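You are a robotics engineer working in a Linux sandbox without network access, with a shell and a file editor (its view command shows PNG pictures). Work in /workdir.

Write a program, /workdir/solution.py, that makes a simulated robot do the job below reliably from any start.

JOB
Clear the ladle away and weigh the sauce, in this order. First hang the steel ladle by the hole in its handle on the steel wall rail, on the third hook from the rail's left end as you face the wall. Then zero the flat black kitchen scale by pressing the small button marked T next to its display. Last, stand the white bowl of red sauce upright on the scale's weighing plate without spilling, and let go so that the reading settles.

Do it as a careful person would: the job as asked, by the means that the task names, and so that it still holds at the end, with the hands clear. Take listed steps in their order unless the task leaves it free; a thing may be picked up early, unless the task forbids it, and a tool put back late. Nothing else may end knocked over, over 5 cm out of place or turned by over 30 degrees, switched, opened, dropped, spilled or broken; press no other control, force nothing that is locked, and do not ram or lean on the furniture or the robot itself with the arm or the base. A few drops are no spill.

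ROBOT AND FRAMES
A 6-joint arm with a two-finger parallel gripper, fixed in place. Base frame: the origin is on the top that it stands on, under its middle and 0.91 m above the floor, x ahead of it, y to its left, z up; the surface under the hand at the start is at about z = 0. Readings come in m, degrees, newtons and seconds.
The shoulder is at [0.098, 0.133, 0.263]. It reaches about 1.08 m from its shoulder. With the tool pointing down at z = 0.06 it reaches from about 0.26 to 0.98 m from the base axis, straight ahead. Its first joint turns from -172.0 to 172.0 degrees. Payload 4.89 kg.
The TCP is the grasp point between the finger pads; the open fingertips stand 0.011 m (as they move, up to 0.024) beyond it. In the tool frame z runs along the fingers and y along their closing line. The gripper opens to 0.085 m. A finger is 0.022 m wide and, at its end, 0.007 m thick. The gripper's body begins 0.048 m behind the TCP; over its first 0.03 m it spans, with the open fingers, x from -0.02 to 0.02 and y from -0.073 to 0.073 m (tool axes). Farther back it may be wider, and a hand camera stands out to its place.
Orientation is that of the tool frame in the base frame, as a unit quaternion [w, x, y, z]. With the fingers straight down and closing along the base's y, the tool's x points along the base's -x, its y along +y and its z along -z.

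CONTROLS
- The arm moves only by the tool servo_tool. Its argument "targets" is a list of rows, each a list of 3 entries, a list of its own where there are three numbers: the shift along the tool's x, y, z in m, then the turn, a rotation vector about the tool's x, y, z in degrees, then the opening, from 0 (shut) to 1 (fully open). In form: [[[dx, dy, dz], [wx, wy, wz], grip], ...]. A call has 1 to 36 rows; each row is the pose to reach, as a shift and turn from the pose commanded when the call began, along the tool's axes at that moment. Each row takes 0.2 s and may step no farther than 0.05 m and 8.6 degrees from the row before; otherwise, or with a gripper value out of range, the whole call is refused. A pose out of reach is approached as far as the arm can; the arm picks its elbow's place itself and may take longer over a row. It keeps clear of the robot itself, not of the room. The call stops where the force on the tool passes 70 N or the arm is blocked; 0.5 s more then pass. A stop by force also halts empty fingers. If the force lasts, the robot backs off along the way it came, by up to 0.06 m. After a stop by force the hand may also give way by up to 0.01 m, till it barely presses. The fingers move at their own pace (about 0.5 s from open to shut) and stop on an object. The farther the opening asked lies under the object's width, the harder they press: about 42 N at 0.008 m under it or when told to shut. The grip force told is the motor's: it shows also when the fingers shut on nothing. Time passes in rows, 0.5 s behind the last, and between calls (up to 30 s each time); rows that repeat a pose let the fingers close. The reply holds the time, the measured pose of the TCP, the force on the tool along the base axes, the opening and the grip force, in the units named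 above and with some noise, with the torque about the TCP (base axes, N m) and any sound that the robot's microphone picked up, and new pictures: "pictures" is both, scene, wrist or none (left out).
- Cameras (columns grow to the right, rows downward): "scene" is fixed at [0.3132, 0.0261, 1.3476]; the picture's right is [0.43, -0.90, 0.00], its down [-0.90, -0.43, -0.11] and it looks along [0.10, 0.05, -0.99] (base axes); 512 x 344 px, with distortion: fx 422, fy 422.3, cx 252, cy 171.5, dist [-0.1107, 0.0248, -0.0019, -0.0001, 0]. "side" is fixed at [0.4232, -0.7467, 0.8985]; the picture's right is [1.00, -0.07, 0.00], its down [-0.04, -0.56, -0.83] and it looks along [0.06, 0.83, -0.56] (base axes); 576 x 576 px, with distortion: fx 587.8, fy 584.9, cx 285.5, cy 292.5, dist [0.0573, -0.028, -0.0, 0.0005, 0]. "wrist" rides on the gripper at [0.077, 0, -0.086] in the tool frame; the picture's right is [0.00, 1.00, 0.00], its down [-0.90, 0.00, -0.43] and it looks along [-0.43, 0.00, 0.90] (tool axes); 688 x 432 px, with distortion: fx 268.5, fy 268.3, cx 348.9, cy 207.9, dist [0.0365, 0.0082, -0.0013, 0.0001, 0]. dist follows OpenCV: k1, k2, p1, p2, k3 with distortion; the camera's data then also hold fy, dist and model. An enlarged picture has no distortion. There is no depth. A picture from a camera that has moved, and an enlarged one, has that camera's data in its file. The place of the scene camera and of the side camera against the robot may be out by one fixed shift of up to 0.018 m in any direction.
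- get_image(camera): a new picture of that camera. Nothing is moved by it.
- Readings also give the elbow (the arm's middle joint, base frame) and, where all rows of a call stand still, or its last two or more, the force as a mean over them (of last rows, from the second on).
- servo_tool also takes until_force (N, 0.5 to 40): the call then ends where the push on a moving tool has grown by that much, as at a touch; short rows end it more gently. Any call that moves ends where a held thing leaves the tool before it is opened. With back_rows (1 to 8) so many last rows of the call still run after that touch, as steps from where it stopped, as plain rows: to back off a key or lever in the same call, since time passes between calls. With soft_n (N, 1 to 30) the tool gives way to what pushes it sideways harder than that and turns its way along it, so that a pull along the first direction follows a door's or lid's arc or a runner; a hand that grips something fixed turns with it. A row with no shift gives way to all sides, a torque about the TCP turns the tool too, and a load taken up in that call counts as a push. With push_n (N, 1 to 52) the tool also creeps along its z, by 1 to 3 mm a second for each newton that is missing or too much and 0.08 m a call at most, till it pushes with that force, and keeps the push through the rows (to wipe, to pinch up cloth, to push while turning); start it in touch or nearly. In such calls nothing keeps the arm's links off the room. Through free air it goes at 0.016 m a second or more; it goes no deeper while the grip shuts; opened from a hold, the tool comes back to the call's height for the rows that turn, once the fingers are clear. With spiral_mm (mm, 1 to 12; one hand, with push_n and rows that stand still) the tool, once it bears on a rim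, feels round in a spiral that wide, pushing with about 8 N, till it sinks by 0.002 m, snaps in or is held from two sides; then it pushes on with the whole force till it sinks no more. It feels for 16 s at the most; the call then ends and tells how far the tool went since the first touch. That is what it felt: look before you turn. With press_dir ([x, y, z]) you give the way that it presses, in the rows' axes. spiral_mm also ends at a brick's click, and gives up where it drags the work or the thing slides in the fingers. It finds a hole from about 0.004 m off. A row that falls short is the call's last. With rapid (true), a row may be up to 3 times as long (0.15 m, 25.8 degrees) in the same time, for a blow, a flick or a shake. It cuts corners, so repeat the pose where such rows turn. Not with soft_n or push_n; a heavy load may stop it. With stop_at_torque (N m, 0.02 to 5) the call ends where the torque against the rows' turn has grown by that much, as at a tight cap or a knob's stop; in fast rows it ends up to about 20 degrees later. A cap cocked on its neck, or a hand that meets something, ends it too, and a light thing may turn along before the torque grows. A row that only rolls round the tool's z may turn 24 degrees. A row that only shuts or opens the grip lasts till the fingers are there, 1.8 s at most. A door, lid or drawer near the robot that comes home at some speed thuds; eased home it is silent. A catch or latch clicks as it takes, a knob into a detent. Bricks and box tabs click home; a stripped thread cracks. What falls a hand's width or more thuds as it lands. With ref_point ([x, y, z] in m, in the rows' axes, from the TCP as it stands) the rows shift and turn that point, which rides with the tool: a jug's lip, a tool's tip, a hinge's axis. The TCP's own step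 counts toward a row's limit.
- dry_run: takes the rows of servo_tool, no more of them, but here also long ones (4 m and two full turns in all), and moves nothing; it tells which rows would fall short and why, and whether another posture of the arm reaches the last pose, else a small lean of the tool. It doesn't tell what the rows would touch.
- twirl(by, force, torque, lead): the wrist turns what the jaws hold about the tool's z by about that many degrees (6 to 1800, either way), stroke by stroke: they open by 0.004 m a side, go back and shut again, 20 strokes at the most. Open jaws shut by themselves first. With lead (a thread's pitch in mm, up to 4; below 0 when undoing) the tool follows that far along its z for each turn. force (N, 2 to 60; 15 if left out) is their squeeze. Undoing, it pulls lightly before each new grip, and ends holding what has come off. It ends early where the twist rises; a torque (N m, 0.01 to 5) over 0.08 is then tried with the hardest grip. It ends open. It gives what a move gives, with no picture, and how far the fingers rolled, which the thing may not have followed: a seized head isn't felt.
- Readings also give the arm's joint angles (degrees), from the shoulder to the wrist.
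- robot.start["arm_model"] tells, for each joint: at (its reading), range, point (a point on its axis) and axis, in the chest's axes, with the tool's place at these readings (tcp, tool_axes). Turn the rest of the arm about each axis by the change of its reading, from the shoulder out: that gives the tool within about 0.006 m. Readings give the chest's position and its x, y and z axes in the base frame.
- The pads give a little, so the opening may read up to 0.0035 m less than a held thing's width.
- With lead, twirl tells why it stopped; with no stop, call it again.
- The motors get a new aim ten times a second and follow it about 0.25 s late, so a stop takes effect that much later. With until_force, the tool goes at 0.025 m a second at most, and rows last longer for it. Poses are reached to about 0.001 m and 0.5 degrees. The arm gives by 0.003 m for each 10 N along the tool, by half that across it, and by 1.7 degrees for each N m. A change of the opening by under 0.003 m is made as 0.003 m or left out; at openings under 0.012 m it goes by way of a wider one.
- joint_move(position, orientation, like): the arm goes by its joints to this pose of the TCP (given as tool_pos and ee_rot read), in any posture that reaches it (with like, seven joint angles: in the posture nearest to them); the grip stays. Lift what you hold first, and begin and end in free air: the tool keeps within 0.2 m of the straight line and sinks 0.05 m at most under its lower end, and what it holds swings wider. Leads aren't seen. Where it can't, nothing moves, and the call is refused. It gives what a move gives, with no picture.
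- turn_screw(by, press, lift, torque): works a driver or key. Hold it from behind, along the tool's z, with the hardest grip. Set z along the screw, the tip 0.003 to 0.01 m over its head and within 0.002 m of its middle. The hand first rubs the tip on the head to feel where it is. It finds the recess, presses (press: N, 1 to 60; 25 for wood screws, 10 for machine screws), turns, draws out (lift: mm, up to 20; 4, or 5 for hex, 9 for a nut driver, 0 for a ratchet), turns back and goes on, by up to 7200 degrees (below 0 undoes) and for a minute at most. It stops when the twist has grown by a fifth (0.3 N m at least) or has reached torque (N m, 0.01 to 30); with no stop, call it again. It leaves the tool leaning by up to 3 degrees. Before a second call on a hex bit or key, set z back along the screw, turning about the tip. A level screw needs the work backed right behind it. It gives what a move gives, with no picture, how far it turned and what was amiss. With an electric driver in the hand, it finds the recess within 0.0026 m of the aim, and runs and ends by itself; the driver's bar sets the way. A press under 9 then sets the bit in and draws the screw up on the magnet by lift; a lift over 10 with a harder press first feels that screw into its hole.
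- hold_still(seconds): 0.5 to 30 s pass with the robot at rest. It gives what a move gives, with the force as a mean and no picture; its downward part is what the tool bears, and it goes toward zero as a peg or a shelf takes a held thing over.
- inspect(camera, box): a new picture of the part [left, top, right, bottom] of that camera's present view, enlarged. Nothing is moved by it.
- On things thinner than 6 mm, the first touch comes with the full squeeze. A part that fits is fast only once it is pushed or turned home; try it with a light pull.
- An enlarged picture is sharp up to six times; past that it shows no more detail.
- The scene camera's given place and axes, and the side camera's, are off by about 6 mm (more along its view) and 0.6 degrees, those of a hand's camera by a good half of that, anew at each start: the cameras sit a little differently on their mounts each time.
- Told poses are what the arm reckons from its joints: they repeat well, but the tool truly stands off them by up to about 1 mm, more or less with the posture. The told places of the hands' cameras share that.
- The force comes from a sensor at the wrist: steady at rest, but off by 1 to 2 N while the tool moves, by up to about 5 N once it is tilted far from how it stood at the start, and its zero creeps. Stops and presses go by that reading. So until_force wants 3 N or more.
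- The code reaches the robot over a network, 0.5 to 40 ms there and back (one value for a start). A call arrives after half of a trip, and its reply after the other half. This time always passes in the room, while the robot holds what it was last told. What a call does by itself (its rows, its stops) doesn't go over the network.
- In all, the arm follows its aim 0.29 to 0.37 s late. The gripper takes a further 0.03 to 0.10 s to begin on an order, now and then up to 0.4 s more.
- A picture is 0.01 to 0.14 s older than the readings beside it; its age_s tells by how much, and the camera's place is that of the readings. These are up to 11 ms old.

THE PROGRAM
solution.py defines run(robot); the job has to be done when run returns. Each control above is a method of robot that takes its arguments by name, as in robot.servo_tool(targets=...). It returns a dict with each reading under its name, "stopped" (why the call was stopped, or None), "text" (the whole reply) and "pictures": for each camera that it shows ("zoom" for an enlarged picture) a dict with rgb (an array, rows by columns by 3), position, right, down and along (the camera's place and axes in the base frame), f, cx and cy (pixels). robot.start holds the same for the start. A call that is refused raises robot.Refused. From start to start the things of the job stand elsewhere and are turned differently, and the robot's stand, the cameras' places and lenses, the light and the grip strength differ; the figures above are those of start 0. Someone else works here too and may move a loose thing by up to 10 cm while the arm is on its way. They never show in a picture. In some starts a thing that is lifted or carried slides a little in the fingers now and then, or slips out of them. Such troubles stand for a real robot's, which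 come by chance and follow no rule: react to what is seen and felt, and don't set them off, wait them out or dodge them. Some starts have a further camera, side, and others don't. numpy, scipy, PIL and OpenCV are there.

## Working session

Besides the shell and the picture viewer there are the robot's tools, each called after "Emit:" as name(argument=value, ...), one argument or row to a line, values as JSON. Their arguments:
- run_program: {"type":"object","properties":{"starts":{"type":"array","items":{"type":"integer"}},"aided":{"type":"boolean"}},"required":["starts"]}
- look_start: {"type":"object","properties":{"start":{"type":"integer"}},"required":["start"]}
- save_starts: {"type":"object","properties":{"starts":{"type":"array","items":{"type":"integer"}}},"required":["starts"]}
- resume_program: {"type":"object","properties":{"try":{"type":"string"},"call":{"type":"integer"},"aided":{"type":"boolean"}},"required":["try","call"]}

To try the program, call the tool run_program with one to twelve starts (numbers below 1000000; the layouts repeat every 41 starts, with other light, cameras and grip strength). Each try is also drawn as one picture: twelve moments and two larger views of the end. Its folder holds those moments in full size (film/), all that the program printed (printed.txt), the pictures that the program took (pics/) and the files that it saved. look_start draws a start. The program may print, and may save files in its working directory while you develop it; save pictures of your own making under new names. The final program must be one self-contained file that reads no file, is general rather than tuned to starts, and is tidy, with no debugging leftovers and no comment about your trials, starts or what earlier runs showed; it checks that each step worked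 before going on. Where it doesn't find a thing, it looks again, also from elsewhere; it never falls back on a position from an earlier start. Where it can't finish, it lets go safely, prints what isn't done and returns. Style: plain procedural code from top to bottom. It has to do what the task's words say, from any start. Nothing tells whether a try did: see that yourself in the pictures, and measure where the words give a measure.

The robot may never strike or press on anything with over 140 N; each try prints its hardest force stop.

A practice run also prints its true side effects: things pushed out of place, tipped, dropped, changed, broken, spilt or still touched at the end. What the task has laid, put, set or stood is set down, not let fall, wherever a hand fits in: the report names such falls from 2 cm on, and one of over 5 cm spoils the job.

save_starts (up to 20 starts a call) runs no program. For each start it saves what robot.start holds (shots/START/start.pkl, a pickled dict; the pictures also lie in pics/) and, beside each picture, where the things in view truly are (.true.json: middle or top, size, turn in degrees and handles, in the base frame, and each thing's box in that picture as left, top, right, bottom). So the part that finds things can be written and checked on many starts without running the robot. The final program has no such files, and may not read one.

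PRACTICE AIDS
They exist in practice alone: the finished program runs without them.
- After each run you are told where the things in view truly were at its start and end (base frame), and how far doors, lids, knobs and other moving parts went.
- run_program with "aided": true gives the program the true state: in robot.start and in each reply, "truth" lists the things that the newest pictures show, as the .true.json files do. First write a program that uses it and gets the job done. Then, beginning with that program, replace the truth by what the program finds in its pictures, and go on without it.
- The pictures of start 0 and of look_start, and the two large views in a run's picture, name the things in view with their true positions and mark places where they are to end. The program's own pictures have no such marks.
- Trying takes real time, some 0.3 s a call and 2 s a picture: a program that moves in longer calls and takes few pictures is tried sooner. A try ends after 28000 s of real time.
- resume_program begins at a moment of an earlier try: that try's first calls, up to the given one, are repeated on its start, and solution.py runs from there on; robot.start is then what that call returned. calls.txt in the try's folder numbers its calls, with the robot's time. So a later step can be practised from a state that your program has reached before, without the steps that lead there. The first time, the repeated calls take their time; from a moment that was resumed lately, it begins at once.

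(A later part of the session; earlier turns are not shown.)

```bash
cd /workdir; cut -c1-230 runs/037_start149/log.txt | head -150
```

```text
  servo t=2 [0.326 0.004 0.532] [-29 -33   0 100  67  90 -29] w 0.0852 F [-0.1, -0.2, 0.0]  
  servo t=7 [0.168 0.173 0.452] [-10 -38   0 112  42  76 -45] w 0.0852 F [0.7, 0.8, 2.1]  
  servo t=9 [0.088 0.197 0.397] [  3 -38   0 123  40  75 -20] w 0.0852 F [0.6, 0.3, 1.4]  
  servo t=11 [0.19  0.224 0.341] [ -9 -13   0 128  46  63 -14] w 0.0852 F [-0.4, 2.4, 5.8]  
  servo t=13 [0.363 0.181 0.369] [-33  -5   0 126  37  40 -22] w 0.0852 F [-2.0, 5.0, 11.1]  
  servo t=15 [0.339 0.077 0.485] [-54  -9   0 117  12  55  -3] w 0.0852 F [-1.8, 5.4, 11.6]  
  pic 1 find_hook
  pic 2 find_hook
  servo t=18 [0.339 0.077 0.485] [-54  -9   0 117  12  55  -3] w 0.0852 F [-1.5, 5.4, 11.9]  
  servo t=21 [ 0.451 -0.264  0.386] [-60  13   0  84  59  71  22] w 0.0852 F [-0.1, 3.8, 6.5]  
  pic 3 survey>overview>counter_picture
  servo t=25 [ 0.451 -0.264  0.386] [-60  13   0  84  59  71  22] w 0.0852 F [0.1, 3.7, 6.6]  
  servo t=29 [0.36  0.127 0.185] [ -1 -14   0 144 129  90  64] w 0.0852 F [0.9, -0.3, -0.5]  
  pic 4 find_ladle>look_at>counter_picture
ladle [  0.3489   0.1598 -64.7905   1.8891] 0.6395690192206606
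grip room False 0.028228312671053482 1 0
  servo t=33 [0.36  0.127 0.185] [ -1 -14   0 144 129  90  64] w 0.04 F [0.3, 0.1, -0.1]  
  servo t=35 [0.349 0.16  0.087] [  6   6   0 150 156  90  70] w 0.04 F [0.0, 0.3, 0.0]  
  servo t=38 [0.35  0.16  0.027] [  6  22   0 152 174  90  70] w 0.04 F [0.1, 0.0, -0.1]  
  servo t=40 [0.35  0.16  0.027] [  6  22   0 152 174  90  70] w 0.0164 F [0.2, -0.1, 0.2]  
  servo t=44 [0.337 0.145 0.038] [  2  22   0 134 126  89  91] w 0.0164 F [1.0, -0.6, -1.5]  
  hold_ t=45 [0.337 0.145 0.038] [  2  22   0 134 126  89  91] w 0.0164 F [1.2, -0.6, -1.6]  
  servo t=46 [0.337 0.145 0.033] [  2  23   0 134 128  89  92] w 0.0164 F [1.0, -0.7, -1.6]  
  servo t=47 [0.337 0.145 0.033] [  2  23   0 134 128  89  92] w 0.04 F [1.2, -0.3, -0.8]  
  servo t=49 [0.372 0.146 0.094] [  2  16   0 128 114  90  92] w 0.04 F [0.9, -0.4, -1.2]  
  servo t=51 [0.372 0.146 0.094] [  2  16   0 128 114  90  92] w 0.0848 F [0.7, -0.3, -1.3]  
  servo t=53 [0.326 0.096 0.174] [ -8 -22   0 150 128  90  82] w 0.0852 F [0.5, 0.2, -0.3]  
  pic 5 find_ladle>look_at>counter_picture
ladle [  0.3333   0.1466 -87.5233 -68.1796] 0.49111642428378155
grip room True 0.020076794667065218 1 1
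  servo t=57 [0.326 0.096 0.174] [ -8 -22   0 150 128  90  82] w 0.0396 F [0.4, 0.2, -0.1]  
  servo t=59 [0.332 0.162 0.087] [ 16   7   0 148 152 101 103] w 0.0396 F [-0.4, -0.7, -2.4]  
  servo t=62 [0.334 0.149 0.029] [ 13  22   0 151 170 102 101] w 0.0396 F [-0.1, -0.8, -2.2]  
  servo t=64 [0.334 0.149 0.029] [ 13  22   0 151 170 102 101] w 0.0036 F [0.1, -1.1, -2.2]  
  servo t=66 [0.333 0.149 0.079] [ 14   8   0 150 156 102 101] w 0.0036 F [0.2, -1.2, -2.8]  
  pic 6 hang_ladle
curl [ 0.0565 -0.0141 -0.0016 14.7826 12.2047] 0.686558003545471 [-0.0336 -0.0816 -0.4485]
  servo t=68 [0.333 0.149 0.129] [ 14  -3   0 147 142 102 101] w 0.0036 F [0.1, -0.4, -3.1]  
hang room 0.009718439804530736 -1 4
  servo t=76 [0.478 0.089 0.486] [-44 -15   0 154 232  22 -48] w 0.0036 F [-4.0, 3.6, 6.1]  
  servo t=78 [0.546 0.033 0.389] [-45   5   0 148 211  15 -67] w 0.0036 F [-3.4, 3.6, 7.6]  
  joint t=80 [0.473 0.107 0.459] [-45   4   0 148 208 -15 -69] w 0.0036 F [-3.2, 5.2, 10.3]  
  servo t=81 [0.529 0.051 0.407] [-45  15   0 145 196 -12 -80] w 0.0036 F [-4.3, 5.2, 9.8]  
  servo t=85 [0.329 0.182 0.484] [ -40    0    0  139  232  -42 -128] w 0.0036 F [-1.7, 5.1, 10.2]  
  servo t=88 [0.352 0.202 0.486] [ -32    1    0  129  238  -37 -154] w 0.0036 F [-1.7, 4.9, 10.2]  
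hang room 0.009718439804530736 -1 4
  servo t=89 [0.353 0.231 0.486] [ -27    1    0  129  240  -32 -150] w 0.0036 F [-1.7, 4.6, 10.0]  
  hold_ t=90 [0.353 0.231 0.486] [ -27    1    0  129  240  -32 -150] w 0.0036 F [-1.7, 4.8, 10.0]  
  pic 7 hang_ladle>bring_to_hook
hook [ 0.0016  0.0002 -0.0054] 0.35993226443690185
curl [ 0.0554 -0.0142 -0.0057 18.6675 12.6716] 0.5242703139711143 [-0.0019 -0.0499  0.0319]
  servo t=94 [0.355 0.28  0.482] [ -17    3    0  126  247  -23 -142] w 0.0036 F [-1.2, 3.3, 9.8]  
  hold_ t=95 [0.355 0.28  0.482] [ -17    3    0  126  247  -23 -142] w 0.0036 F [-0.9, 2.9, 9.8]  
  pic 8 hang_ladle>bring_to_hook
hook [ 0.0001 -0.0001  0.005 ] 0.2985609958903918
curl [ 0.0547 -0.0142 -0.0048 19.5121 12.3617] 0.5140168150561196 [-0.0001  0.0002  0.027 ]
  servo t=97 [0.355 0.28  0.463] [ -17    6    0  128  250  -23 -142] w 0.0036 F [-1.0, 3.0, 10.3] stopped in row 5: the force on the tool changed by as much as was asked; the commanded pose now lies on the ro 
  hold_ t=98 [0.355 0.28  0.463] [ -17    6    0  128  250  -23 -142] w 0.0036 F [-1.0, 2.6, 9.0]  
  pic 9 hang_ladle>bring_to_hook
hook [ 0.0002 -0.0003  0.0034] 0.18359234133966507
curl [ 0.0557 -0.0139 -0.0065 20.1923 12.4274] 0.4347336981429905 [ 0.0011 -0.0014  0.0088]
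  servo t=100 [0.355 0.28  0.462] [ -17    6    0  128  251  -23 -142] w 0.0036 F [-0.6, 4.1, 10.9] stopped in row 2: the force on the tool changed by as much as was asked; the commanded pose now lies on the ro 
  hold_ t=101 [0.355 0.28  0.463] [ -17    6    0  128  251  -23 -142] w 0.0036 F [-0.9, 4.0, 11.0]  
  pic 10 hang_ladle>bring_to_hook
hook [ 0.0002 -0.0004  0.0037] 0.17988292986227275
curl [ 0.0555 -0.0138 -0.0067 20.0301 12.3225] 0.43772960938822086 [ 0.001  -0.0016  0.0084]
  servo t=103 [0.355 0.28  0.462] [ -17    6    0  128  251  -23 -142] w 0.0036 F [-0.9, 3.3, 11.4] stopped in row 2: the force on the tool changed by as much as was asked; the commanded pose now lies on the ro 
  hold_ t=104 [0.355 0.281 0.462] [ -17    6    0  128  251  -23 -142] w 0.0036 F [-0.7, 3.7, 10.9]  
  pic 11 hang_ladle>bring_to_hook
hook [ 0.0002 -0.0002  0.0037] 0.1796000253022674
curl [ 0.0555 -0.014  -0.0064 19.933  12.5085] 0.4270275817873398 [ 0.0011 -0.0013  0.0082]
  servo t=106 [0.355 0.28  0.462] [ -17    6    0  128  251  -23 -142] w 0.0036 F [-0.6, 3.1, 11.2] stopped in row 2: the force on the tool changed by as much as was asked; the commanded pose now lies on the ro 
  hold_ t=107 [0.355 0.281 0.462] [ -17    6    0  128  251  -23 -142] w 0.0036 F [-0.3, 2.9, 11.7]  
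  pic 12 hang_ladle>bring_to_hook
hook [ 0.0002 -0.0001  0.0038] 0.17609040136937484
curl [ 0.0554 -0.0141 -0.0066 19.9021 12.7399] 0.4341939446909661 [ 0.001  -0.0011  0.0082]
  servo t=108 [0.355 0.281 0.462] [ -17    6    0  128  251  -23 -142] w 0.0036 F [-0.7, 2.6, 11.8] stopped in row 2: the force on the tool changed by as much as was asked; the commanded pose now lies on the ro 
  hold_ t=109 [0.355 0.281 0.462] [ -17    6    0  128  251  -23 -142] w 0.0036 F [-1.1, 3.1, 11.5]  
  pic 13 hang_ladle>bring_to_hook
hook [ 0.0003 -0.0003  0.0037] 0.1797031545377837
curl [ 0.0553 -0.0139 -0.0069 20.7211 12.4736] 0.4289818310662124 [ 0.0012 -0.0015  0.0082]
  servo t=111 [0.355 0.28  0.462] [ -17    6    0  128  251  -23 -142] w 0.0036 F [-0.9, 3.1, 11.5] stopped in row 2: the force on the tool changed by as much as was asked; the commanded pose now lies on the ro 
  hold_ t=112 [0.355 0.28  0.462] [ -17    6    0  128  251  -23 -142] w 0.0036 F [-1.0, 3.3, 11.3]  
  pic 14 hang_ladle>bring_to_hook
hook [ 0.0002 -0.0002  0.0038] 0.17427867306037467
curl [ 0.0554 -0.014  -0.0067 20.2248 12.3427] 0.4361135345095266 [ 0.001  -0.0016  0.0082]
  servo t=114 [0.355 0.28  0.462] [ -17    6    0  128  251  -23 -142] w 0.0036 F [-0.9, 3.2, 11.4] stopped in row 2: the force on the tool changed by as much as was asked; the commanded pose now lies on the ro 
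  hold_ t=115 [0.355 0.28  0.462] [ -17    6    0  128  251  -23 -142] w 0.0036 F [-1.1, 3.2, 11.3]  
  pic 15 hang_ladle>bring_to_hook
hook [ 0.0002 -0.0002  0.0038] 0.17686462002780448
curl [ 0.0555 -0.0139 -0.007  20.7749 12.2971] 0.43412613608471 [ 0.0013 -0.0019  0.0081]
  servo t=117 [0.356 0.28  0.462] [ -17    6    0  128  251  -23 -143] w 0.0036 F [-1.0, 3.2, 11.5] stopped in row 2: the force on the tool changed by as much as was asked; the commanded pose now lies on the ro 
  hold_ t=118 [0.356 0.28  0.462] [ -17    6    0  128  251  -23 -142] w 0.0036 F [-0.8, 3.3, 11.3]  
  pic 16 hang_ladle>bring_to_hook
hook [ 0.0001 -0.0004  0.0041] 0.1751036831472544
curl [ 0.0555 -0.0141 -0.007  20.6734 12.4266] 0.4375617406405511 [ 0.0011 -0.002   0.0081]
  servo t=120 [0.356 0.28  0.462] [ -17    6    0  128  251  -23 -143] w 0.0036 F [-0.8, 3.4, 11.7] stopped in row 2: the force on the tool changed by as much as was asked; the commanded pose now lies on the ro 
  hold_ t=121 [0.355 0.281 0.462] [ -17    6    0  127  251  -23 -142] w 0.0036 F [-0.6, 1.9, 12.2]  
  pic 17 hang_ladle>bring_to_hook
hook [ 0.0002 -0.0003  0.0042] 0.18025504816611945
curl [ 0.0552 -0.0143 -0.0062 19.5491 13.0628] 0.4275208063266397 [ 0.0009 -0.0008  0.008 ]
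  servo t=122 [0.355 0.28  0.462] [ -17    6    0  127  251  -23 -142] w 0.0036 F [-0.9, 4.4, 10.1] stopped in row 2: the force on the tool changed by as much as was asked; the commanded pose now lies on the ro 
  hold_ t=123 [0.355 0.281 0.463] [ -17    6    0  128  251  -23 -142] w 0.0036 F [-0.2, 3.6, 12.3]  
  pic 18 hang_ladle>bring_to_hook
hook [ 0.0001 -0.0005  0.0039] 0.17473297450908265
curl [ 0.0553 -0.0142 -0.0061 20.413  12.319 ] 0.4329313369115349 [ 0.0006 -0.0008  0.0081]
  servo t=126 [0.355 0.281 0.482] [ -17    3    0  126  248  -23 -142] w 0.0036 F [-1.2, 4.9, 9.8]  
  servo t=126 [0.355 0.28  0.481] [ -17    3    0  126  247  -23 -142] w 0.0036 F [-0.9, 5.2, 9.3] stopped in row 1: the force on the tool changed by as much as was asked; the commanded pose now lies on the ro 
  hold_ t=128 [0.354 0.28  0.481] [ -17    3    0  126  247  -23 -142] w 0.0036 F [-1.1, 5.3, 9.6]  
  servo t=129 [0.354 0.28  0.481] [ -17    3    0  126  247  -23 -142] w 0.0036 F [-1.0, 5.2, 9.5]  
  servo t=133 [0.373 0.228 0.439] [ -27    9    0  131  249  -29 -131] w 0.0192 F [-14.1, 5.4, 9.0] stopped in row 7: the force on the tool passed its limit at 70 N (the readings are from after the stop); the c 
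  hold_ t=134 [0.369 0.228 0.439] [ -27    8    0  132  249  -29 -131] w 0.018 F [-13.9, 6.2, 12.1]  
  servo t=135 [0.369 0.228 0.439] [ -27    8    0  132  249  -29 -131] w 0.018 F [-14.0, 6.5, 12.4]  
  servo t=137 [0.375 0.216 0.449] [ -28    7    0  128  248  -31 -127] w 0.0208 F [-16.2, 4.8, 14.1] stopped in row 4: the force on the tool passed its limit at 121 N (the readings are from after the stop); the  
  hold_ t=138 [0.373 0.218 0.448] [ -28    7    0  130  248  -31 -127] w 0.0208 F [-17.4, 6.3, 11.8]  
  servo t=139 [0.373 0.218 0.448] [ -28    7    0  130  248  -31 -127] w 0.0208 F [-17.3, 6.5, 11.8]  
  servo t=141 [0.373 0.211 0.458] [ -30    6    0  130  245  -31 -126] w 0.0236 F [-18.7, 6.5, 15.1] stopped in row 4: the force on the tool passed its limit at 82 N (the readings are from after the stop); the c 
  hold_ t=142 [0.372 0.211 0.457] [ -30    6    0  131  244  -31 -126] w 0.0228 F [-19.2, 7.3, 15.4]  
  servo t=143 [0.372 0.211 0.457] [ -30    6    0  131  245  -31 -126] w 0.0228 F [-19.2, 7.2, 15.2]  
  servo t=145 [0.371 0.21  0.457] [ -29    7    0  129  244  -33 -122] w 0.0236 F [-19.0, 6.7, 16.0] stopped in row 4: the force on the tool passed its limit at 112 N (the readings are from after the stop); the  
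  hold_ t=146 [0.368 0.211 0.457] [ -29    7    0  130  244  -33 -124] w 0.022 F [-18.3, 7.4, 15.4]  
  servo t=147 [0.368 0.211 0.457] [ -29    7    0  130  244  -33 -124] w 0.022 F [-18.1, 7.3, 15.5]  
  servo t=149 [0.369 0.211 0.453] [ -27    9    0  127  244  -35 -120] w 0.0228 F [-17.3, 6.3, 13.6] stopped in row 4: the force on the tool passed its limit at 105 N (the readings are from after the stop); the  
  hold_ t=150 [0.367 0.212 0.453] [ -28    9    0  128  244  -35 -120] w 0.0224 F [-18.2, 6.0, 11.0]  
  servo t=151 [0.367 0.212 0.453] [ -28    9    0  128  244  -35 -120] w 0.0224 F [-18.1, 6.2, 11.2]  
  servo t=152 [0.371 0.217 0.463] [ -25   10    0  125  240  -36 -122] w 0.0208 F [-17.2, 4.0, 15.3] stopped in row 4: the force on the tool passed its limit at 81 N (the readings are from after the stop); the c 
  hold_ t=154 [0.369 0.217 0.462] [ -25   10    0  126  240  -36 -122] w 0.0204 F [-18.4, 5.7, 14.7]  
  servo t=155 [0.369 0.218 0.462] [ -25   10    0  126  240  -36 -122] w 0.0204 F [-18.4, 5.6, 14.8]  
  servo t=160 [0.441 0.022 0.501] [ -42   18    0  149  182  -55 -123] w 0.004 F [-5.0, 4.2, 8.7]  
  servo t=162 [0.392 0.198 0.486] [ -15   18    0  153  179  -53 -119] w 0.0044 F [-4.8, -3.6, 7.1]  
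  servo t=164 [0.475 0.231 0.438] [  11   26    0  144  144  -85 -146] w 0.004 F [-5.6, 2.2, 5.5]  
  servo t=168 [ 0.589 -0.039  0.148] [ -22   17    0  134   41  -82 -133] w 0.004 F [-3.4, 0.2, -0.2]  
  servo t=170 [0.409 0.106 0.08 ] [   2   18    0  130   -8  -98 -137] w 0.0 F [-1.3, -0.3, -0.5] stopped in row 9: the held thing left the tool; the commanded pose is now the measured one 
  hold_ t=171 [0.409 0.106 0.08 ] [   2   18    0  129   -8  -98 -137] w 0.0 F [-1.1, -0.5, -0.9]  
  servo t=173 [0.409 0.106 0.079] [   2   18    0  129   -8  -98 -137] w 0.0852 F [-1.0, 0.1, -0.8]  
  servo t=177 [0.548 0.254 0.151] [ -4  22   0 122  14 -48 -93] w 0.0852 F [-2.3, 3.8, 7.6]  
  servo t=179 [0.513 0.253 0.21 ] [-15  19   0 134  55 -15 -61] w 0.0852 F [-2.4, 5.4, 10.3]  
  joint t=180 [0.393 0.287 0.227] [-15  19   0 134  55  15 -61] w 0.0852 F [-2.1, 5.2, 11.7]  
  servo t=182 [0.295 0.206 0.132] [-27  16   0 146  96  50 -28] w 0.0852 F [0.2, 4.3, 9.3]  
  servo t=185 [0.443 0.09  0.181] [ -6  -3   0 135 132  90  24] w 0.0852 F [0.0, 0.0, -0.2]  
  pic 19 find_ladle>look_at>counter_picture
ladle [   0.5001    0.1105 -126.7     -54.7464] 0.5762500763815606
  servo t=190 [0.443 0.09  0.181] [ -6  -3   0 135 132  90  24] w 0.0852 F [-0.1, 0.1, -0.5]  
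  servo t=194 [0.482 0.074 0.2  ] [ -8   0   0 128 128  90 119] w 0.0852 F [0.1, -0.2, -0.8]  
  pic 20 find_ladle>look_at>counter_picture
ladle [   0.4987    0.1124 -126.1856  -66.287 ] 0.5543653074012957
grip room True 0.030227339922730176 1 0
  servo t=199 [0.482 0.074 0.2  ] [ -8   0   0 128 128  90 119] w 0.0396 F [0.1, 0.1, -1.1]  
  servo t=200 [0.513 0.133 0.085] [  8  26   0 116 128 104 136] w 0.0396 F [0.3, -2.1, -2.8]  
  servo t=204 [0.502 0.116 0.03 ] [  6  32   0 120 138 105 134] w 0.0396 F [0.7, -2.0, -3.4]  
```

```bash
cd /workdir; cat src/p3.py | sed -n 1,190p; sed -n 150,260p runs/037_start149/log.txt | cut -c1-200 | grep -v "^  hold"
```

```text
# ---------------------------------------------------------------- seeing

def project(view, points):
    """Pixels of points in the room; those behind the camera fall outside the picture."""
    local = (points - view.position) @ view.axes
    xy = local[..., :2] / np.maximum(local[..., 2:], 1e-3)
    r2 = np.minimum(np.sum(xy ** 2, -1, keepdims=True), 4)
    return view.centre + view.focus * xy * (1 + view.bulge[0] * r2 + view.bulge[1] * r2 ** 2)


def sample(image, pixels):
    """The image's values at an array of pixels, and zero outside it."""
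    flat = np.clip(pixels, -9, 9999).reshape(-1, pixels.shape[-2], 2).astype(np.float32)
    return cv2.remap(image, flat, None, cv2.INTER_LINEAR).reshape(pixels.shape[:-1] + image.shape[2:])


def gripper_mask(view):
    """The part of the picture that the hand itself covers."""
    w = S.reply['width'] / 2
    tip = FINGERTIP - 0.0135 * (2 * w / FULL_OPENING) ** 2
    parts = [(0.012, [(w - 0.001, tip), (w + 0.009, tip), (w + 0.015, tip - 0.045), (w - 0.001, tip - 0.045)]),
             (0.02, [(w + 0.002, tip - 0.05), (w + 0.027, tip - 0.05), (0.072, -0.075), (0.072, -0.09), (0.004, -0.09)]),
             (0.03, [(0, -0.056), (0.03, -0.056), (0.03, -0.09), (0, -0.09)])]
    p, R = pose()
    mask = np.zeros(view.rgb.shape[:2], np.uint8)
    for half, outline in parts:
        for side in (-1, 1):
            corners = np.array([(x, side * y, z) for x in (-half, half) for y, z in outline])
            cv2.fillConvexPoly(mask, cv2.convexHull(np.int32(project(view, p + corners @ R.T))), 1)
    return cv2.dilate(mask, np.ones((9, 9))) > 0


def view_of(picture, hide_hand=True):
    """A wrist picture with its camera in the room's axes, and with its edges as doubled-angle vectors."""
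    view = SimpleNamespace(rgb=picture['rgb'].astype(np.float32), focus=np.array([picture['f'], picture['fy']]),
                           centre=np.array([picture['cx'], picture['cy']]), bulge=picture['dist'][:2],
                           position=np.array(picture['position']) @ S.axes + pose()[1] @ S.camera_shift,
                           axes=S.axes.T @ np.column_stack([picture[k] for k in ('right', 'down', 'along')]))
    view.free = np.float32(~(gripper_mask(view) & hide_hand))
    level = np.log(cv2.GaussianBlur(view.rgb, (0, 0), 0.8) + 16)
    view.light, view.grey = level.mean(2), cv2.GaussianBlur(level[..., 2] - level[..., 0], (0, 0), 0.7)
    view.red = level[..., 0] - level[..., 1]
    both = np.dstack([view.light, 2.5 * view.grey])
    slope = cv2.Sobel(both, cv2.CV_32F, 1, 0, scale=1 / 8) + 1j * cv2.Sobel(both, cv2.CV_32F, 0, 1, scale=1 / 8)
    edge = np.sum(slope ** 2, 2)
    edge = edge / np.sqrt(np.abs(edge) + 1e-9) / (np.sqrt(np.abs(edge)) + 0.05) * view.free
    edge = np.dstack([edge.real, edge.imag])
    view.edges = {blur: cv2.GaussianBlur(edge, (0, 0), blur) for blur in (0.7, 1.5, 3)}
    return view


def picture(hide_hand=True):
    return view_of(S.robot.get_image(camera='wrist')['pictures']['wrist'], hide_hand)


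def counter_picture():
    """A picture with maps, from 0 to 1, of the ways in which its pixels differ from the counter's wood."""
    view = picture()
    pixels = project(view, counter_grid((0.2, S.wall - 0.6), (0.9, S.wall - 0.05), 0.01))
    pixels = pixels[sample(view.free, pixels) > 0.9][None]
    if S.wood is None:
        S.wood = [np.median(sample(tint, pixels)) for tint in (view.grey, view.red)]
    off = np.abs(view.grey - S.wood[0]) + np.abs(view.red - S.wood[1])
    view.not_wood = np.clip((off - 0.12) / 0.2, 0, 1) * view.free
    view.dull = view.not_wood * np.clip((np.percentile(sample(view.light, pixels), 70) - view.light) / 0.15 + 0.5, 0, 1)
    view.sauce = np.clip((view.red - S.wood[1] - 0.25) / 0.3, 0, 1) * view.free
    size = int(0.09 * view.focus[0] / view.position[2])
    greyer = cv2.morphologyEx(cv2.GaussianBlur(view.grey, (0, 0), 1), cv2.MORPH_TOPHAT, np.ones((size, size)))
    view.steel = cv2.GaussianBlur(np.clip((greyer - 0.06) / 0.2, 0, 1) * view.free, (0, 0), size / 40)
    return view


def support(view, points, tangents, blur=0.7):
    """How well the picture's edges follow an outline at each of its points, from -1 to 1."""
    pixels = project(view, points)
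    u, v = np.moveaxis(unit(project(view, points + 0.001 * tangents) - pixels), -1, 0)
    edge = sample(view.edges[blur], pixels)
    return edge[..., 0] * (v * v - u * u) - edge[..., 1] * 2 * u * v


def climb(score, start, spread, rounds=7, count=120):
    """The best parameters near start, and their score, by sampling ever closer round the best ones."""
    best = mean = np.array(start, float)
    scatter = np.diag(np.square(spread))
    for _ in range(rounds):
        tries = np.vstack([best, S.random.multivariate_normal(mean, scatter, count, method='eigh')])
        scores = score(tries)
        elite = tries[np.argsort(-scores)[:count // 10]]
        best, mean = elite[0], elite.mean(0)
        scatter = 0.25 * scatter + 0.75 * np.cov(elite.T)
    return best, scores.max()


def curve(corners, count):
    """Evenly spaced points and tangents along a line through the corners."""
    corners = np.array(corners, float)
    run = np.append(0, np.cumsum(np.linalg.norm(np.diff(corners, axis=0), axis=1)))
    points = np.column_stack([np.interp(np.linspace(0, run[-1], count), run, c) for c in corners.T])
    return points, unit(np.gradient(points, axis=0))


def placed(outline, p, R):
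    """An outline's points and tangents in the room, for rows of poses."""
    back = R.transpose(0, 2, 1)
    return outline[0] @ back + p[:, None], outline[1] @ back


def circle(radius, count, centre=0):
    degrees = np.arange(count) * 360 / count
    return centre + radius * heading(degrees), heading(degrees + 90)


def rectangle(left, front, right, back, count):
    """Points and tangents along a level rectangle's sides, short of its corners."""
    corners = np.array([(left, front, 0), (right, front, 0), (right, back, 0), (left, back, 0)])
    sides = [curve([0.9 * a + 0.1 * b, 0.1 * a + 0.9 * b], count) for a, b in zip(corners, np.roll(corners, -1, 0))]
    return [np.vstack(part) for part in zip(*sides)]


def counter_grid(low, high, step, height=0.0):
    """A level grid of points, with x along its rows."""
    x, y = np.meshgrid(np.arange(low[0], high[0], step), np.arange(low[1], high[1], step))
    return np.dstack([x, y, np.full_like(x, height)])


def peaks(image, points, count, apart):
    """The grid points at the image's highest local maxima."""
    rows, columns = np.nonzero((image == cv2.dilate(image, np.ones((apart, apart)))) & (image > 0))
    order = np.argsort(-image[rows, columns])[:count]
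    return points[rows[order], columns[order]]


def camera_shift_in(view):
    """How far the camera sits from its told place, in the tool's axes, from the edges of the open finger pads."""
    half, inner, seam, outer, tip, heel = 0.0102, 0.0425, 0.0445, 0.0495, 0.01, -0.0265
    lines = [((half, inner, tip), (half, outer, tip), 8), ((half, inner, tip), (-half, inner, tip), 12),
             ((-half, inner, tip), (-half, inner, heel), 16), ((-half, inner, heel), (-half, outer - 0.003, heel), 4),
             ((half, seam, tip), (half, seam, heel), 8), ((half, outer, tip), (half, outer, heel), 8)]
    edges = [curve(np.array([a, b]) * (1, side, 1), count) for a, b, count in lines for side in (-1, 1)]
    points, tangents = [np.vstack(part) for part in zip(*edges)]
    p, R = pose()

    def score(shifts, blur):
        return support(view, p + (points - shifts[:, None]) @ R.T, tangents @ R.T, blur).mean(1)

    grid = np.mgrid[-12:13:1.5, -12:13:1.5, -12:13:1.5].reshape(3, -1).T / 1000
    return climb(lambda shifts: score(shifts, 0.7), grid[score(grid, 3).argmax()], [0.001] * 3)


# ---------------------------------------------------------------- the counter and the rail

COUNTER_DEPTH = 0.62
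HOOK_PITCH = 0.1
# A hook's wire from its tip to the rail, and the rail, from the point where things hang.
HOOK_WIRE = curve(np.array([(0, -14, 16), (0, -14, 4), (0, -12.2, -0.2), (0, -8, -2), (0, 8, -2), (0, 12.2, -0.2),
                            (0, 14, 4), (0, 14, 46)]) / 1000, 24)
RAIL = np.array([0, 0.023, 0.052])


def wall_in(view):
    """The direction and distance of the wall, and how clear they are, from the wood's two long borders."""
    step, reach = 0.005, 220
    grid = counter_grid((-reach * step,) * 2, (reach * step,) * 2, step)
    pixels = project(view, grid)
    usable = cv2.erode(np.uint8((sample(view.free, pixels) > 0.9) & (sample(view.light, pixels) > 3.7)), np.ones((7, 7)))
    grey = cv2.GaussianBlur(sample(view.grey, pixels), (0, 0), 1.2)
    slope = (cv2.Sobel(grey, cv2.CV_32F, 1, 0) + 1j * cv2.Sobel(grey, cv2.CV_32F, 0, 1)) / 8
    strong = (usable > 0) & (np.abs(slope) > 0.017)
    directions = (np.round(np.angle(slope[strong], deg=True) * 2).astype(int) + np.arange(-24, 25)[:, None]) % 720
    distances = np.round(np.sum(heading(directions / 2) * grid[strong], -1) / step).astype(int) + 2 * reach
    votes = np.zeros((720, 4 * reach))
    np.add.at(votes, (directions, distances), np.minimum(np.abs(slope[strong]) / 0.05, 1))
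    votes = np.sqrt(cv2.GaussianBlur(votes, (0, 0), sigmaX=1.2, sigmaY=0.5))
    depth = round(COUNTER_DEPTH / step)
    both = votes[:, 2 * reach + 20:2 * reach + depth] + votes[:, 2 * reach + 20 - depth:2 * reach]
    direction, distance = np.unravel_index(both.argmax(), both.shape)
    return direction / 2, (distance + 20) * step, both.max()


def rod_support(view, points, tangents, radius, blur):
    """The support for both sides of a round rod, and whether each of its points is in sight."""
    across = radius * unit(np.cross(tangents, points - view.position))
    found = support(view, points + across, tangents, blur) + support(view, points - across, tangents, blur)
    return found / 2, sample(view.free, project(view, points))


def hook_support(view, places, blur):
    """For hooks at an array of places: the support for each, that for its piece of rail, and its share in sight."""
  servo t=204 [0.502 0.116 0.03 ] [  6  32   0 120 138 105 134] w 0.0396 F [0.7, -2.0, -3.4]  
  servo t=205 [0.501 0.116 0.03 ] [  6  32   0 120 138 105 133] w 0.0036 F [0.1, -1.7, -3.1]  
  servo t=207 [0.501 0.116 0.08 ] [  6  25   0 119 131 105 133] w 0.0036 F [0.3, -1.6, -4.4]  
  pic 21 hang_ladle
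curl [ 0.0551 -0.0145 -0.0024 18.0272 12.8753] 0.5403550680730143 [ 0.1681 -0.1182 -0.4488]
  servo t=210 [0.502 0.116 0.13 ] [  6  19   0 117 123 105 133] w 0.0036 F [0.0, -1.4, -4.1]  
hang room 0.007767614283860667 -1 4
  servo t=214 [0.54  0.206 0.196] [  8  10   0 122 141  88  84] w 0.0036 F [-0.2, 0.0, -0.5]  
  servo t=215 [0.483 0.134 0.114] [ -3  12   0 134 148  84  58] w 0.0036 F [0.4, 0.3, 0.0]  
  servo t=218 [0.64  0.093 0.252] [-16  10   0 125 158  60  40] w 0.0036 F [-1.3, 2.9, 3.4]  
  servo t=220 [ 0.736 -0.044  0.308] [-34  24   0 113 165  28  13] w 0.0036 F [-2.3, 4.3, 6.9]  
  servo t=225 [ 0.626 -0.033  0.37 ] [-43  24   0 131 225  15 -83] w 0.0036 F [-3.1, 3.6, 7.2]  
  joint t=226 [0.541 0.048 0.413] [-43  24   0 131 224 -15 -84] w 0.0036 F [-2.9, 5.1, 10.2]  
  servo t=229 [0.491 0.074 0.379] [ -48   24    0  139  252  -13 -126] w 0.0036 F [-3.2, 5.1, 9.5]  
  servo t=232 [0.353 0.2   0.483] [ -31    2    0  127  240  -38 -149] w 0.0068 F [-0.9, 4.2, 9.5]  
hang room 0.007767614283860667 -1 4
  servo t=233 [0.354 0.204 0.483] [ -30    2    0  126  241  -37 -149] w 0.0 F [-0.7, 4.7, 10.2] stopped in row 1: the held thing left the tool; the commanded pose is now the measured one ['heard: thu
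  servo t=237 [0.354 0.204 0.482] [ -30    2    0  126  241  -37 -149] w 0.0852 F [-0.8, 4.8, 10.3]  
  servo t=240 [0.377 0.144 0.395] [ -47   -4    0  133  270  -35 -172] w 0.0852 F [-1.1, 4.8, 9.5]  
  servo t=243 [ 0.483 -0.126  0.416] [ -66   24    0  114  245  -32 -162] w 0.0852 F [-3.1, 4.9, 10.1]  
  servo t=245 [0.52  0.098 0.462] [ -39   16    0  129  227  -15 -132] w 0.0852 F [-2.9, 4.8, 11.0]  
  joint t=247 [0.616 0.019 0.445] [ -39   15    0  129  226   15 -134] w 0.0852 F [-3.5, 4.1, 8.3]  
  servo t=249 [0.553 0.207 0.392] [ -18    9    0  140  214   25 -110] w 0.0852 F [-2.4, 4.6, 9.3]  
  servo t=253 [0.354 0.227 0.173] [ 17  -5   0 139 134  90 -70] w 0.0852 F [0.6, 0.2, -0.7]  
  pic 22 find_ladle>look_at>counter_picture
ladle [ 0.4992  0.1683 11.6088 37.7917] 0.5051908411501893
  servo t=258 [0.354 0.227 0.173] [ 17  -5   0 138 134  90 -70] w 0.0852 F [0.6, 0.2, -0.4]  
  servo t=260 [0.263 0.252 0.066] [ 21  13   0 141 134  83 -24] w 0.0852 F [1.3, -0.3, -0.5]  
  servo t=263 [0.542 0.173 0.203] [  5  11   0 116 126  90  -7] w 0.0852 F [0.3, -0.3, -0.7]  
  pic 23 find_ladle>look_at>counter_picture
ladle [ 0.4965  0.1676 11.4049 39.1154] 0.5675660617110243
grip room True 0.035871171442649424 1 0
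  servo t=268 [0.542 0.173 0.203] [  5  11   0 116 126  90  -7] w 0.0396 F [0.2, -0.2, -0.7]  
  servo t=271 [0.472 0.163 0.085] [  3  21   0 146 186  87  -8] w 0.0396 F [-0.4, 0.4, 1.0]  
  servo t=274 [0.491 0.167 0.03 ] [  3  34   0 142 197  87  -8] w 0.0396 F [-1.0, 0.9, 1.2]  
  servo t=276 [0.491 0.167 0.029] [  3  34   0 142 197  87  -8] w 0.0036 F [-0.6, 0.7, 0.9]  
  servo t=278 [0.491 0.167 0.08 ] [  3  23   0 143 186  87  -8] w 0.0036 F [-0.7, 0.9, -0.1]  
  pic 24 hang_ladle
curl [ 0.053   0.0145 -0.0009 18.7567 12.8277] 0.5488077528092692 [ 0.0869 -0.1147 -0.4495]
  servo t=280 [0.491 0.167 0.13 ] [  3  13   0 142 175  87  -8] w 0.0036 F [-0.6, 0.8, -0.1]  
hang room 0.017098096056090372 -1 0
  servo t=283 [0.47  0.134 0.125] [ -5   8   0 144 165  81 -33] w 0.0036 F [-0.3, 0.7, 0.5]  
  servo t=285 [0.49  0.164 0.122] [-11  14   0 145 171  62 -58] w 0.0036 F [-0.2, 2.0, 3.7]  
  servo t=289 [0.532 0.135 0.332] [ -27    4    0  151  209   32 -116] w 0.0036 F [-2.8, 3.7, 6.6]  
  servo t=292 [0.601 0.142 0.448] [ -26   20    0  125  242   15 -148] w 0.0036 F [-3.8, 4.6, 8.9]  
  joint t=294 [0.489 0.198 0.436] [ -26   20    0  125  241  -15 -149] w 0.0036 F [-2.1, 5.2, 10.3]  
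  servo t=296 [0.534 0.182 0.414] [ -25   26    0  114  254  -13 -160] w 0.0036 F [-2.1, 5.1, 10.6]  
  servo t=298 [0.311 0.245 0.386] [ -22   20    0  138  253  -38 -169] w 0.0036 F [-1.4, 4.3, 9.7]  
  servo t=300 [0.35  0.194 0.486] [ -36   -5    0  127  244  -36 -166] w 0.0036 F [-1.4, 5.0, 9.5]  
hang room 0.017098096056090372 -1 0
  servo t=302 [0.349 0.224 0.486] [ -30   -5    0  127  248  -31 -161] w 0.0036 F [-1.3, 4.8, 9.8]  
  pic 25 hang_ladle>bring_to_hook
hook [-0.0007  0.      0.0047] 0.3824228872607769
curl [ 0.0519  0.0133 -0.0073 23.4139 12.5011] 0.5472917790282056 [-0.0008 -0.0514  0.0232]
  servo t=306 [0.35  0.276 0.49 ] [ -19   -4    0  121  260  -23 -143] w 0.0036 F [-1.3, 4.3, 9.6]  
  pic 26 hang_ladle>bring_to_hook
hook [ 0.0007  0.0002 -0.0001] 0.307903780887758
curl [ 0.0523  0.0134 -0.0084 24.0828 12.3277] 0.5343991241898101 [-0.0003 -0.0011  0.028 ]
  servo t=310 [0.35  0.276 0.467] [ -19   -1    0  124  264  -23 -144] w 0.0036 F [-1.7, 2.8, 11.4] stopped in row 6: the force on the tool changed by as much as was asked; the commanded pose now lies
  pic 27 hang_ladle>bring_to_hook
hook [ 0.0002 -0.0001 -0.0005] 0.1785437748702744
curl [ 0.0523  0.013  -0.0091 22.1813 12.0327] 0.34728359645862283 [-0.0004 -0.0015  0.005 ]
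  servo t=314 [0.35  0.276 0.467] [ -19   -1    0  124  264  -23 -145] w 0.034 F [-1.6, 4.7, 10.5]  
  servo t=315 [0.346 0.21  0.489] [ -33   -6    0  128  245  -34 -165] w 0.034 F [-1.3, 5.3, 10.4]  
  servo t=317 [0.346 0.21  0.489] [ -33   -6    0  128  245  -34 -165] w 0.0852 F [-1.2, 5.2, 10.6]  
  servo t=323 [0.381 0.059 0.416] [ -57   33    0  152  236  -46 -131] w 0.0852 F [-3.9, 5.0, 11.8]  
  servo t=328 [ 0.594 -0.118  0.372] [-54  13   0 137 136 -15 -69] w 0.0852 F [-4.7, 4.0, 8.7]  
  joint t=329 [ 0.575 -0.093  0.25 ] [-54  14   0 137 136  15 -70] w 0.0852 F [-2.3, 4.1, 8.5]  
  servo t=334 [0.352 0.086 0.437] [-51  -8   0 120  22  52   1] w 0.0852 F [-1.7, 4.9, 10.7]  
  pic 28 hang_ladle>ladle_hangs
hangs [189.396   -0.8711   4.6776  -0.0038   0.0018   0.0031] 0.5290895544053282
  servo t=338 [0.352 0.086 0.436] [-51  -8   0 120  22  52   1] w 0.0852 F [-2.0, 5.0, 11.0]  
  servo t=342 [ 0.694 -0.057  0.216] [-17  25   0  94 119  90  73] w 0.0852 F [0.1, -0.1, 0.2]  
  pic 29 find_scale>look_at>counter_picture
press room 0.043772113720308814 -1 2
  servo t=345 [ 0.694 -0.057  0.216] [-17  25   0  94 119  90  73] w 0.0 F [0.0, 0.0, 0.1]  
  servo t=349 [ 0.724 -0.027  0.456] [-35  24   0  77  42  15   9] w 0.0 F [-2.1, 4.8, 10.9]  
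  joint t=351 [ 0.813 -0.091  0.517] [-35  24   0  77  41 -15   8] w 0.0 F [-3.6, 5.0, 9.8]  
  servo t=354 [ 0.774 -0.347  0.526] [-46  24   0  67  -5 -52 -30] w 0.0 F [-3.9, 1.5, 2.0]  
  servo t=357 [ 0.724 -0.446  0.194] [-52  40   0  84  13 -60 -28] w 0.0 F [-3.8, 0.2, -0.2]  
  servo t=360 [ 0.753 -0.14   0.096] [-21  62   0  44 -64 -92 -82] w 0.0 F [0.0, -0.8, -0.7]  
  pic 30 zero_scale>counter_picture
scale again [ 0.0014 -0.0009 -0.4265] 0.5401630226779722
  servo t=363 [ 0.754 -0.14   0.061] [-21  64   0  45 -61 -92 -82] w 0.0 F [-0.2, -0.2, -0.3]  
  servo t=365 [ 0.754 -0.14   0.042] [-21  65   0  46 -58 -91 -81] w 0.0 F [1.7, 1.3, 6.9]  ['heard: click']
press [ 0.0003 -0.0001 -0.0045] True
  servo t=367 [ 0.753 -0.14   0.093] [-21  63   0  44 -64 -92 -81] w 0.0 F [0.0, -0.5, -1.0]  
  servo t=369 [ 0.753 -0.14   0.093] [-21  63   0  44 -64 -92 -81] w 0.0852 F [0.0, -0.3, -1.1]  
  servo t=372 [ 0.799 -0.242  0.138] [-32  54   0  55 -39 -76 -61] w 0.0852 F [-1.5, 0.5, 0.3]  
  servo t=376 [ 0.766 -0.456  0.569] [-46  38   0  30 -41 -74 -83] w 0.0852 F [-3.3, -0.9, -2.0]  
  servo t=378 [ 0.631 -0.514  0.843] [-55  22   0  35 -16 -80 -75] w 0.0852 F [-4.6, -1.6, -2.8]  
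  servo t=382 [ 0.718 -0.125  0.683] [-44   7   0  82  50 -15 -12] w 0.0852 F [-4.3, 4.1, 9.2]  
  joint t=384 [ 0.661 -0.072  0.584] [-44   7   0  82  50  15 -13] w 0.0852 F [-2.2, 4.7, 10.3]  
  servo t=388 [ 0.428 -0.069  0.221] [-31 -10   0 134 124  90  59] w 0.0852 F [0.6, 0.0, -0.1]  
  pic 31 find_bowl>look_at>counter_picture
scale under bowl [-0.0024  0.0023  0.7375] 0.6382179974420775
bowl [ 0.4292 -0.0904  0.    ] [ 0.6979 -0.0348 -0.3846]
route [96.2909 31.8744  0.4482 -0.0004] 0.02853363193496643 1
  servo t=393 [ 0.428 -0.069  0.221] [-31 -10   0 134 124  90  59] w 0.0344 F [0.3, -0.1, -0.4]  
  servo t=397 [0.419 0.001 0.131] [-10   4   0 145 153 106 -17] w 0.0344 F [0.3, -1.2, -3.0]  
  pic 32 carry_bowl>take_bowl>counter_picture
bowl again [ 0.0002 -0.003   0.    ] 0.6022282136581607
  servo t=401 [ 0.421 -0.019  0.066] [-13  18   0 147 172 106 -21] w 0.0344 F [0.0, -1.4, -2.7]  
  servo t=402 [ 0.421 -0.019  0.065] [-13  18   0 147 172 106 -21] w 0.0112 F [-0.5, -0.4, -2.7]  
  servo t=404 [ 0.421 -0.019  0.08 ] [-13  15   0 147 167 106 -20] w 0.0112 F [0.2, -1.4, -7.4]  
```

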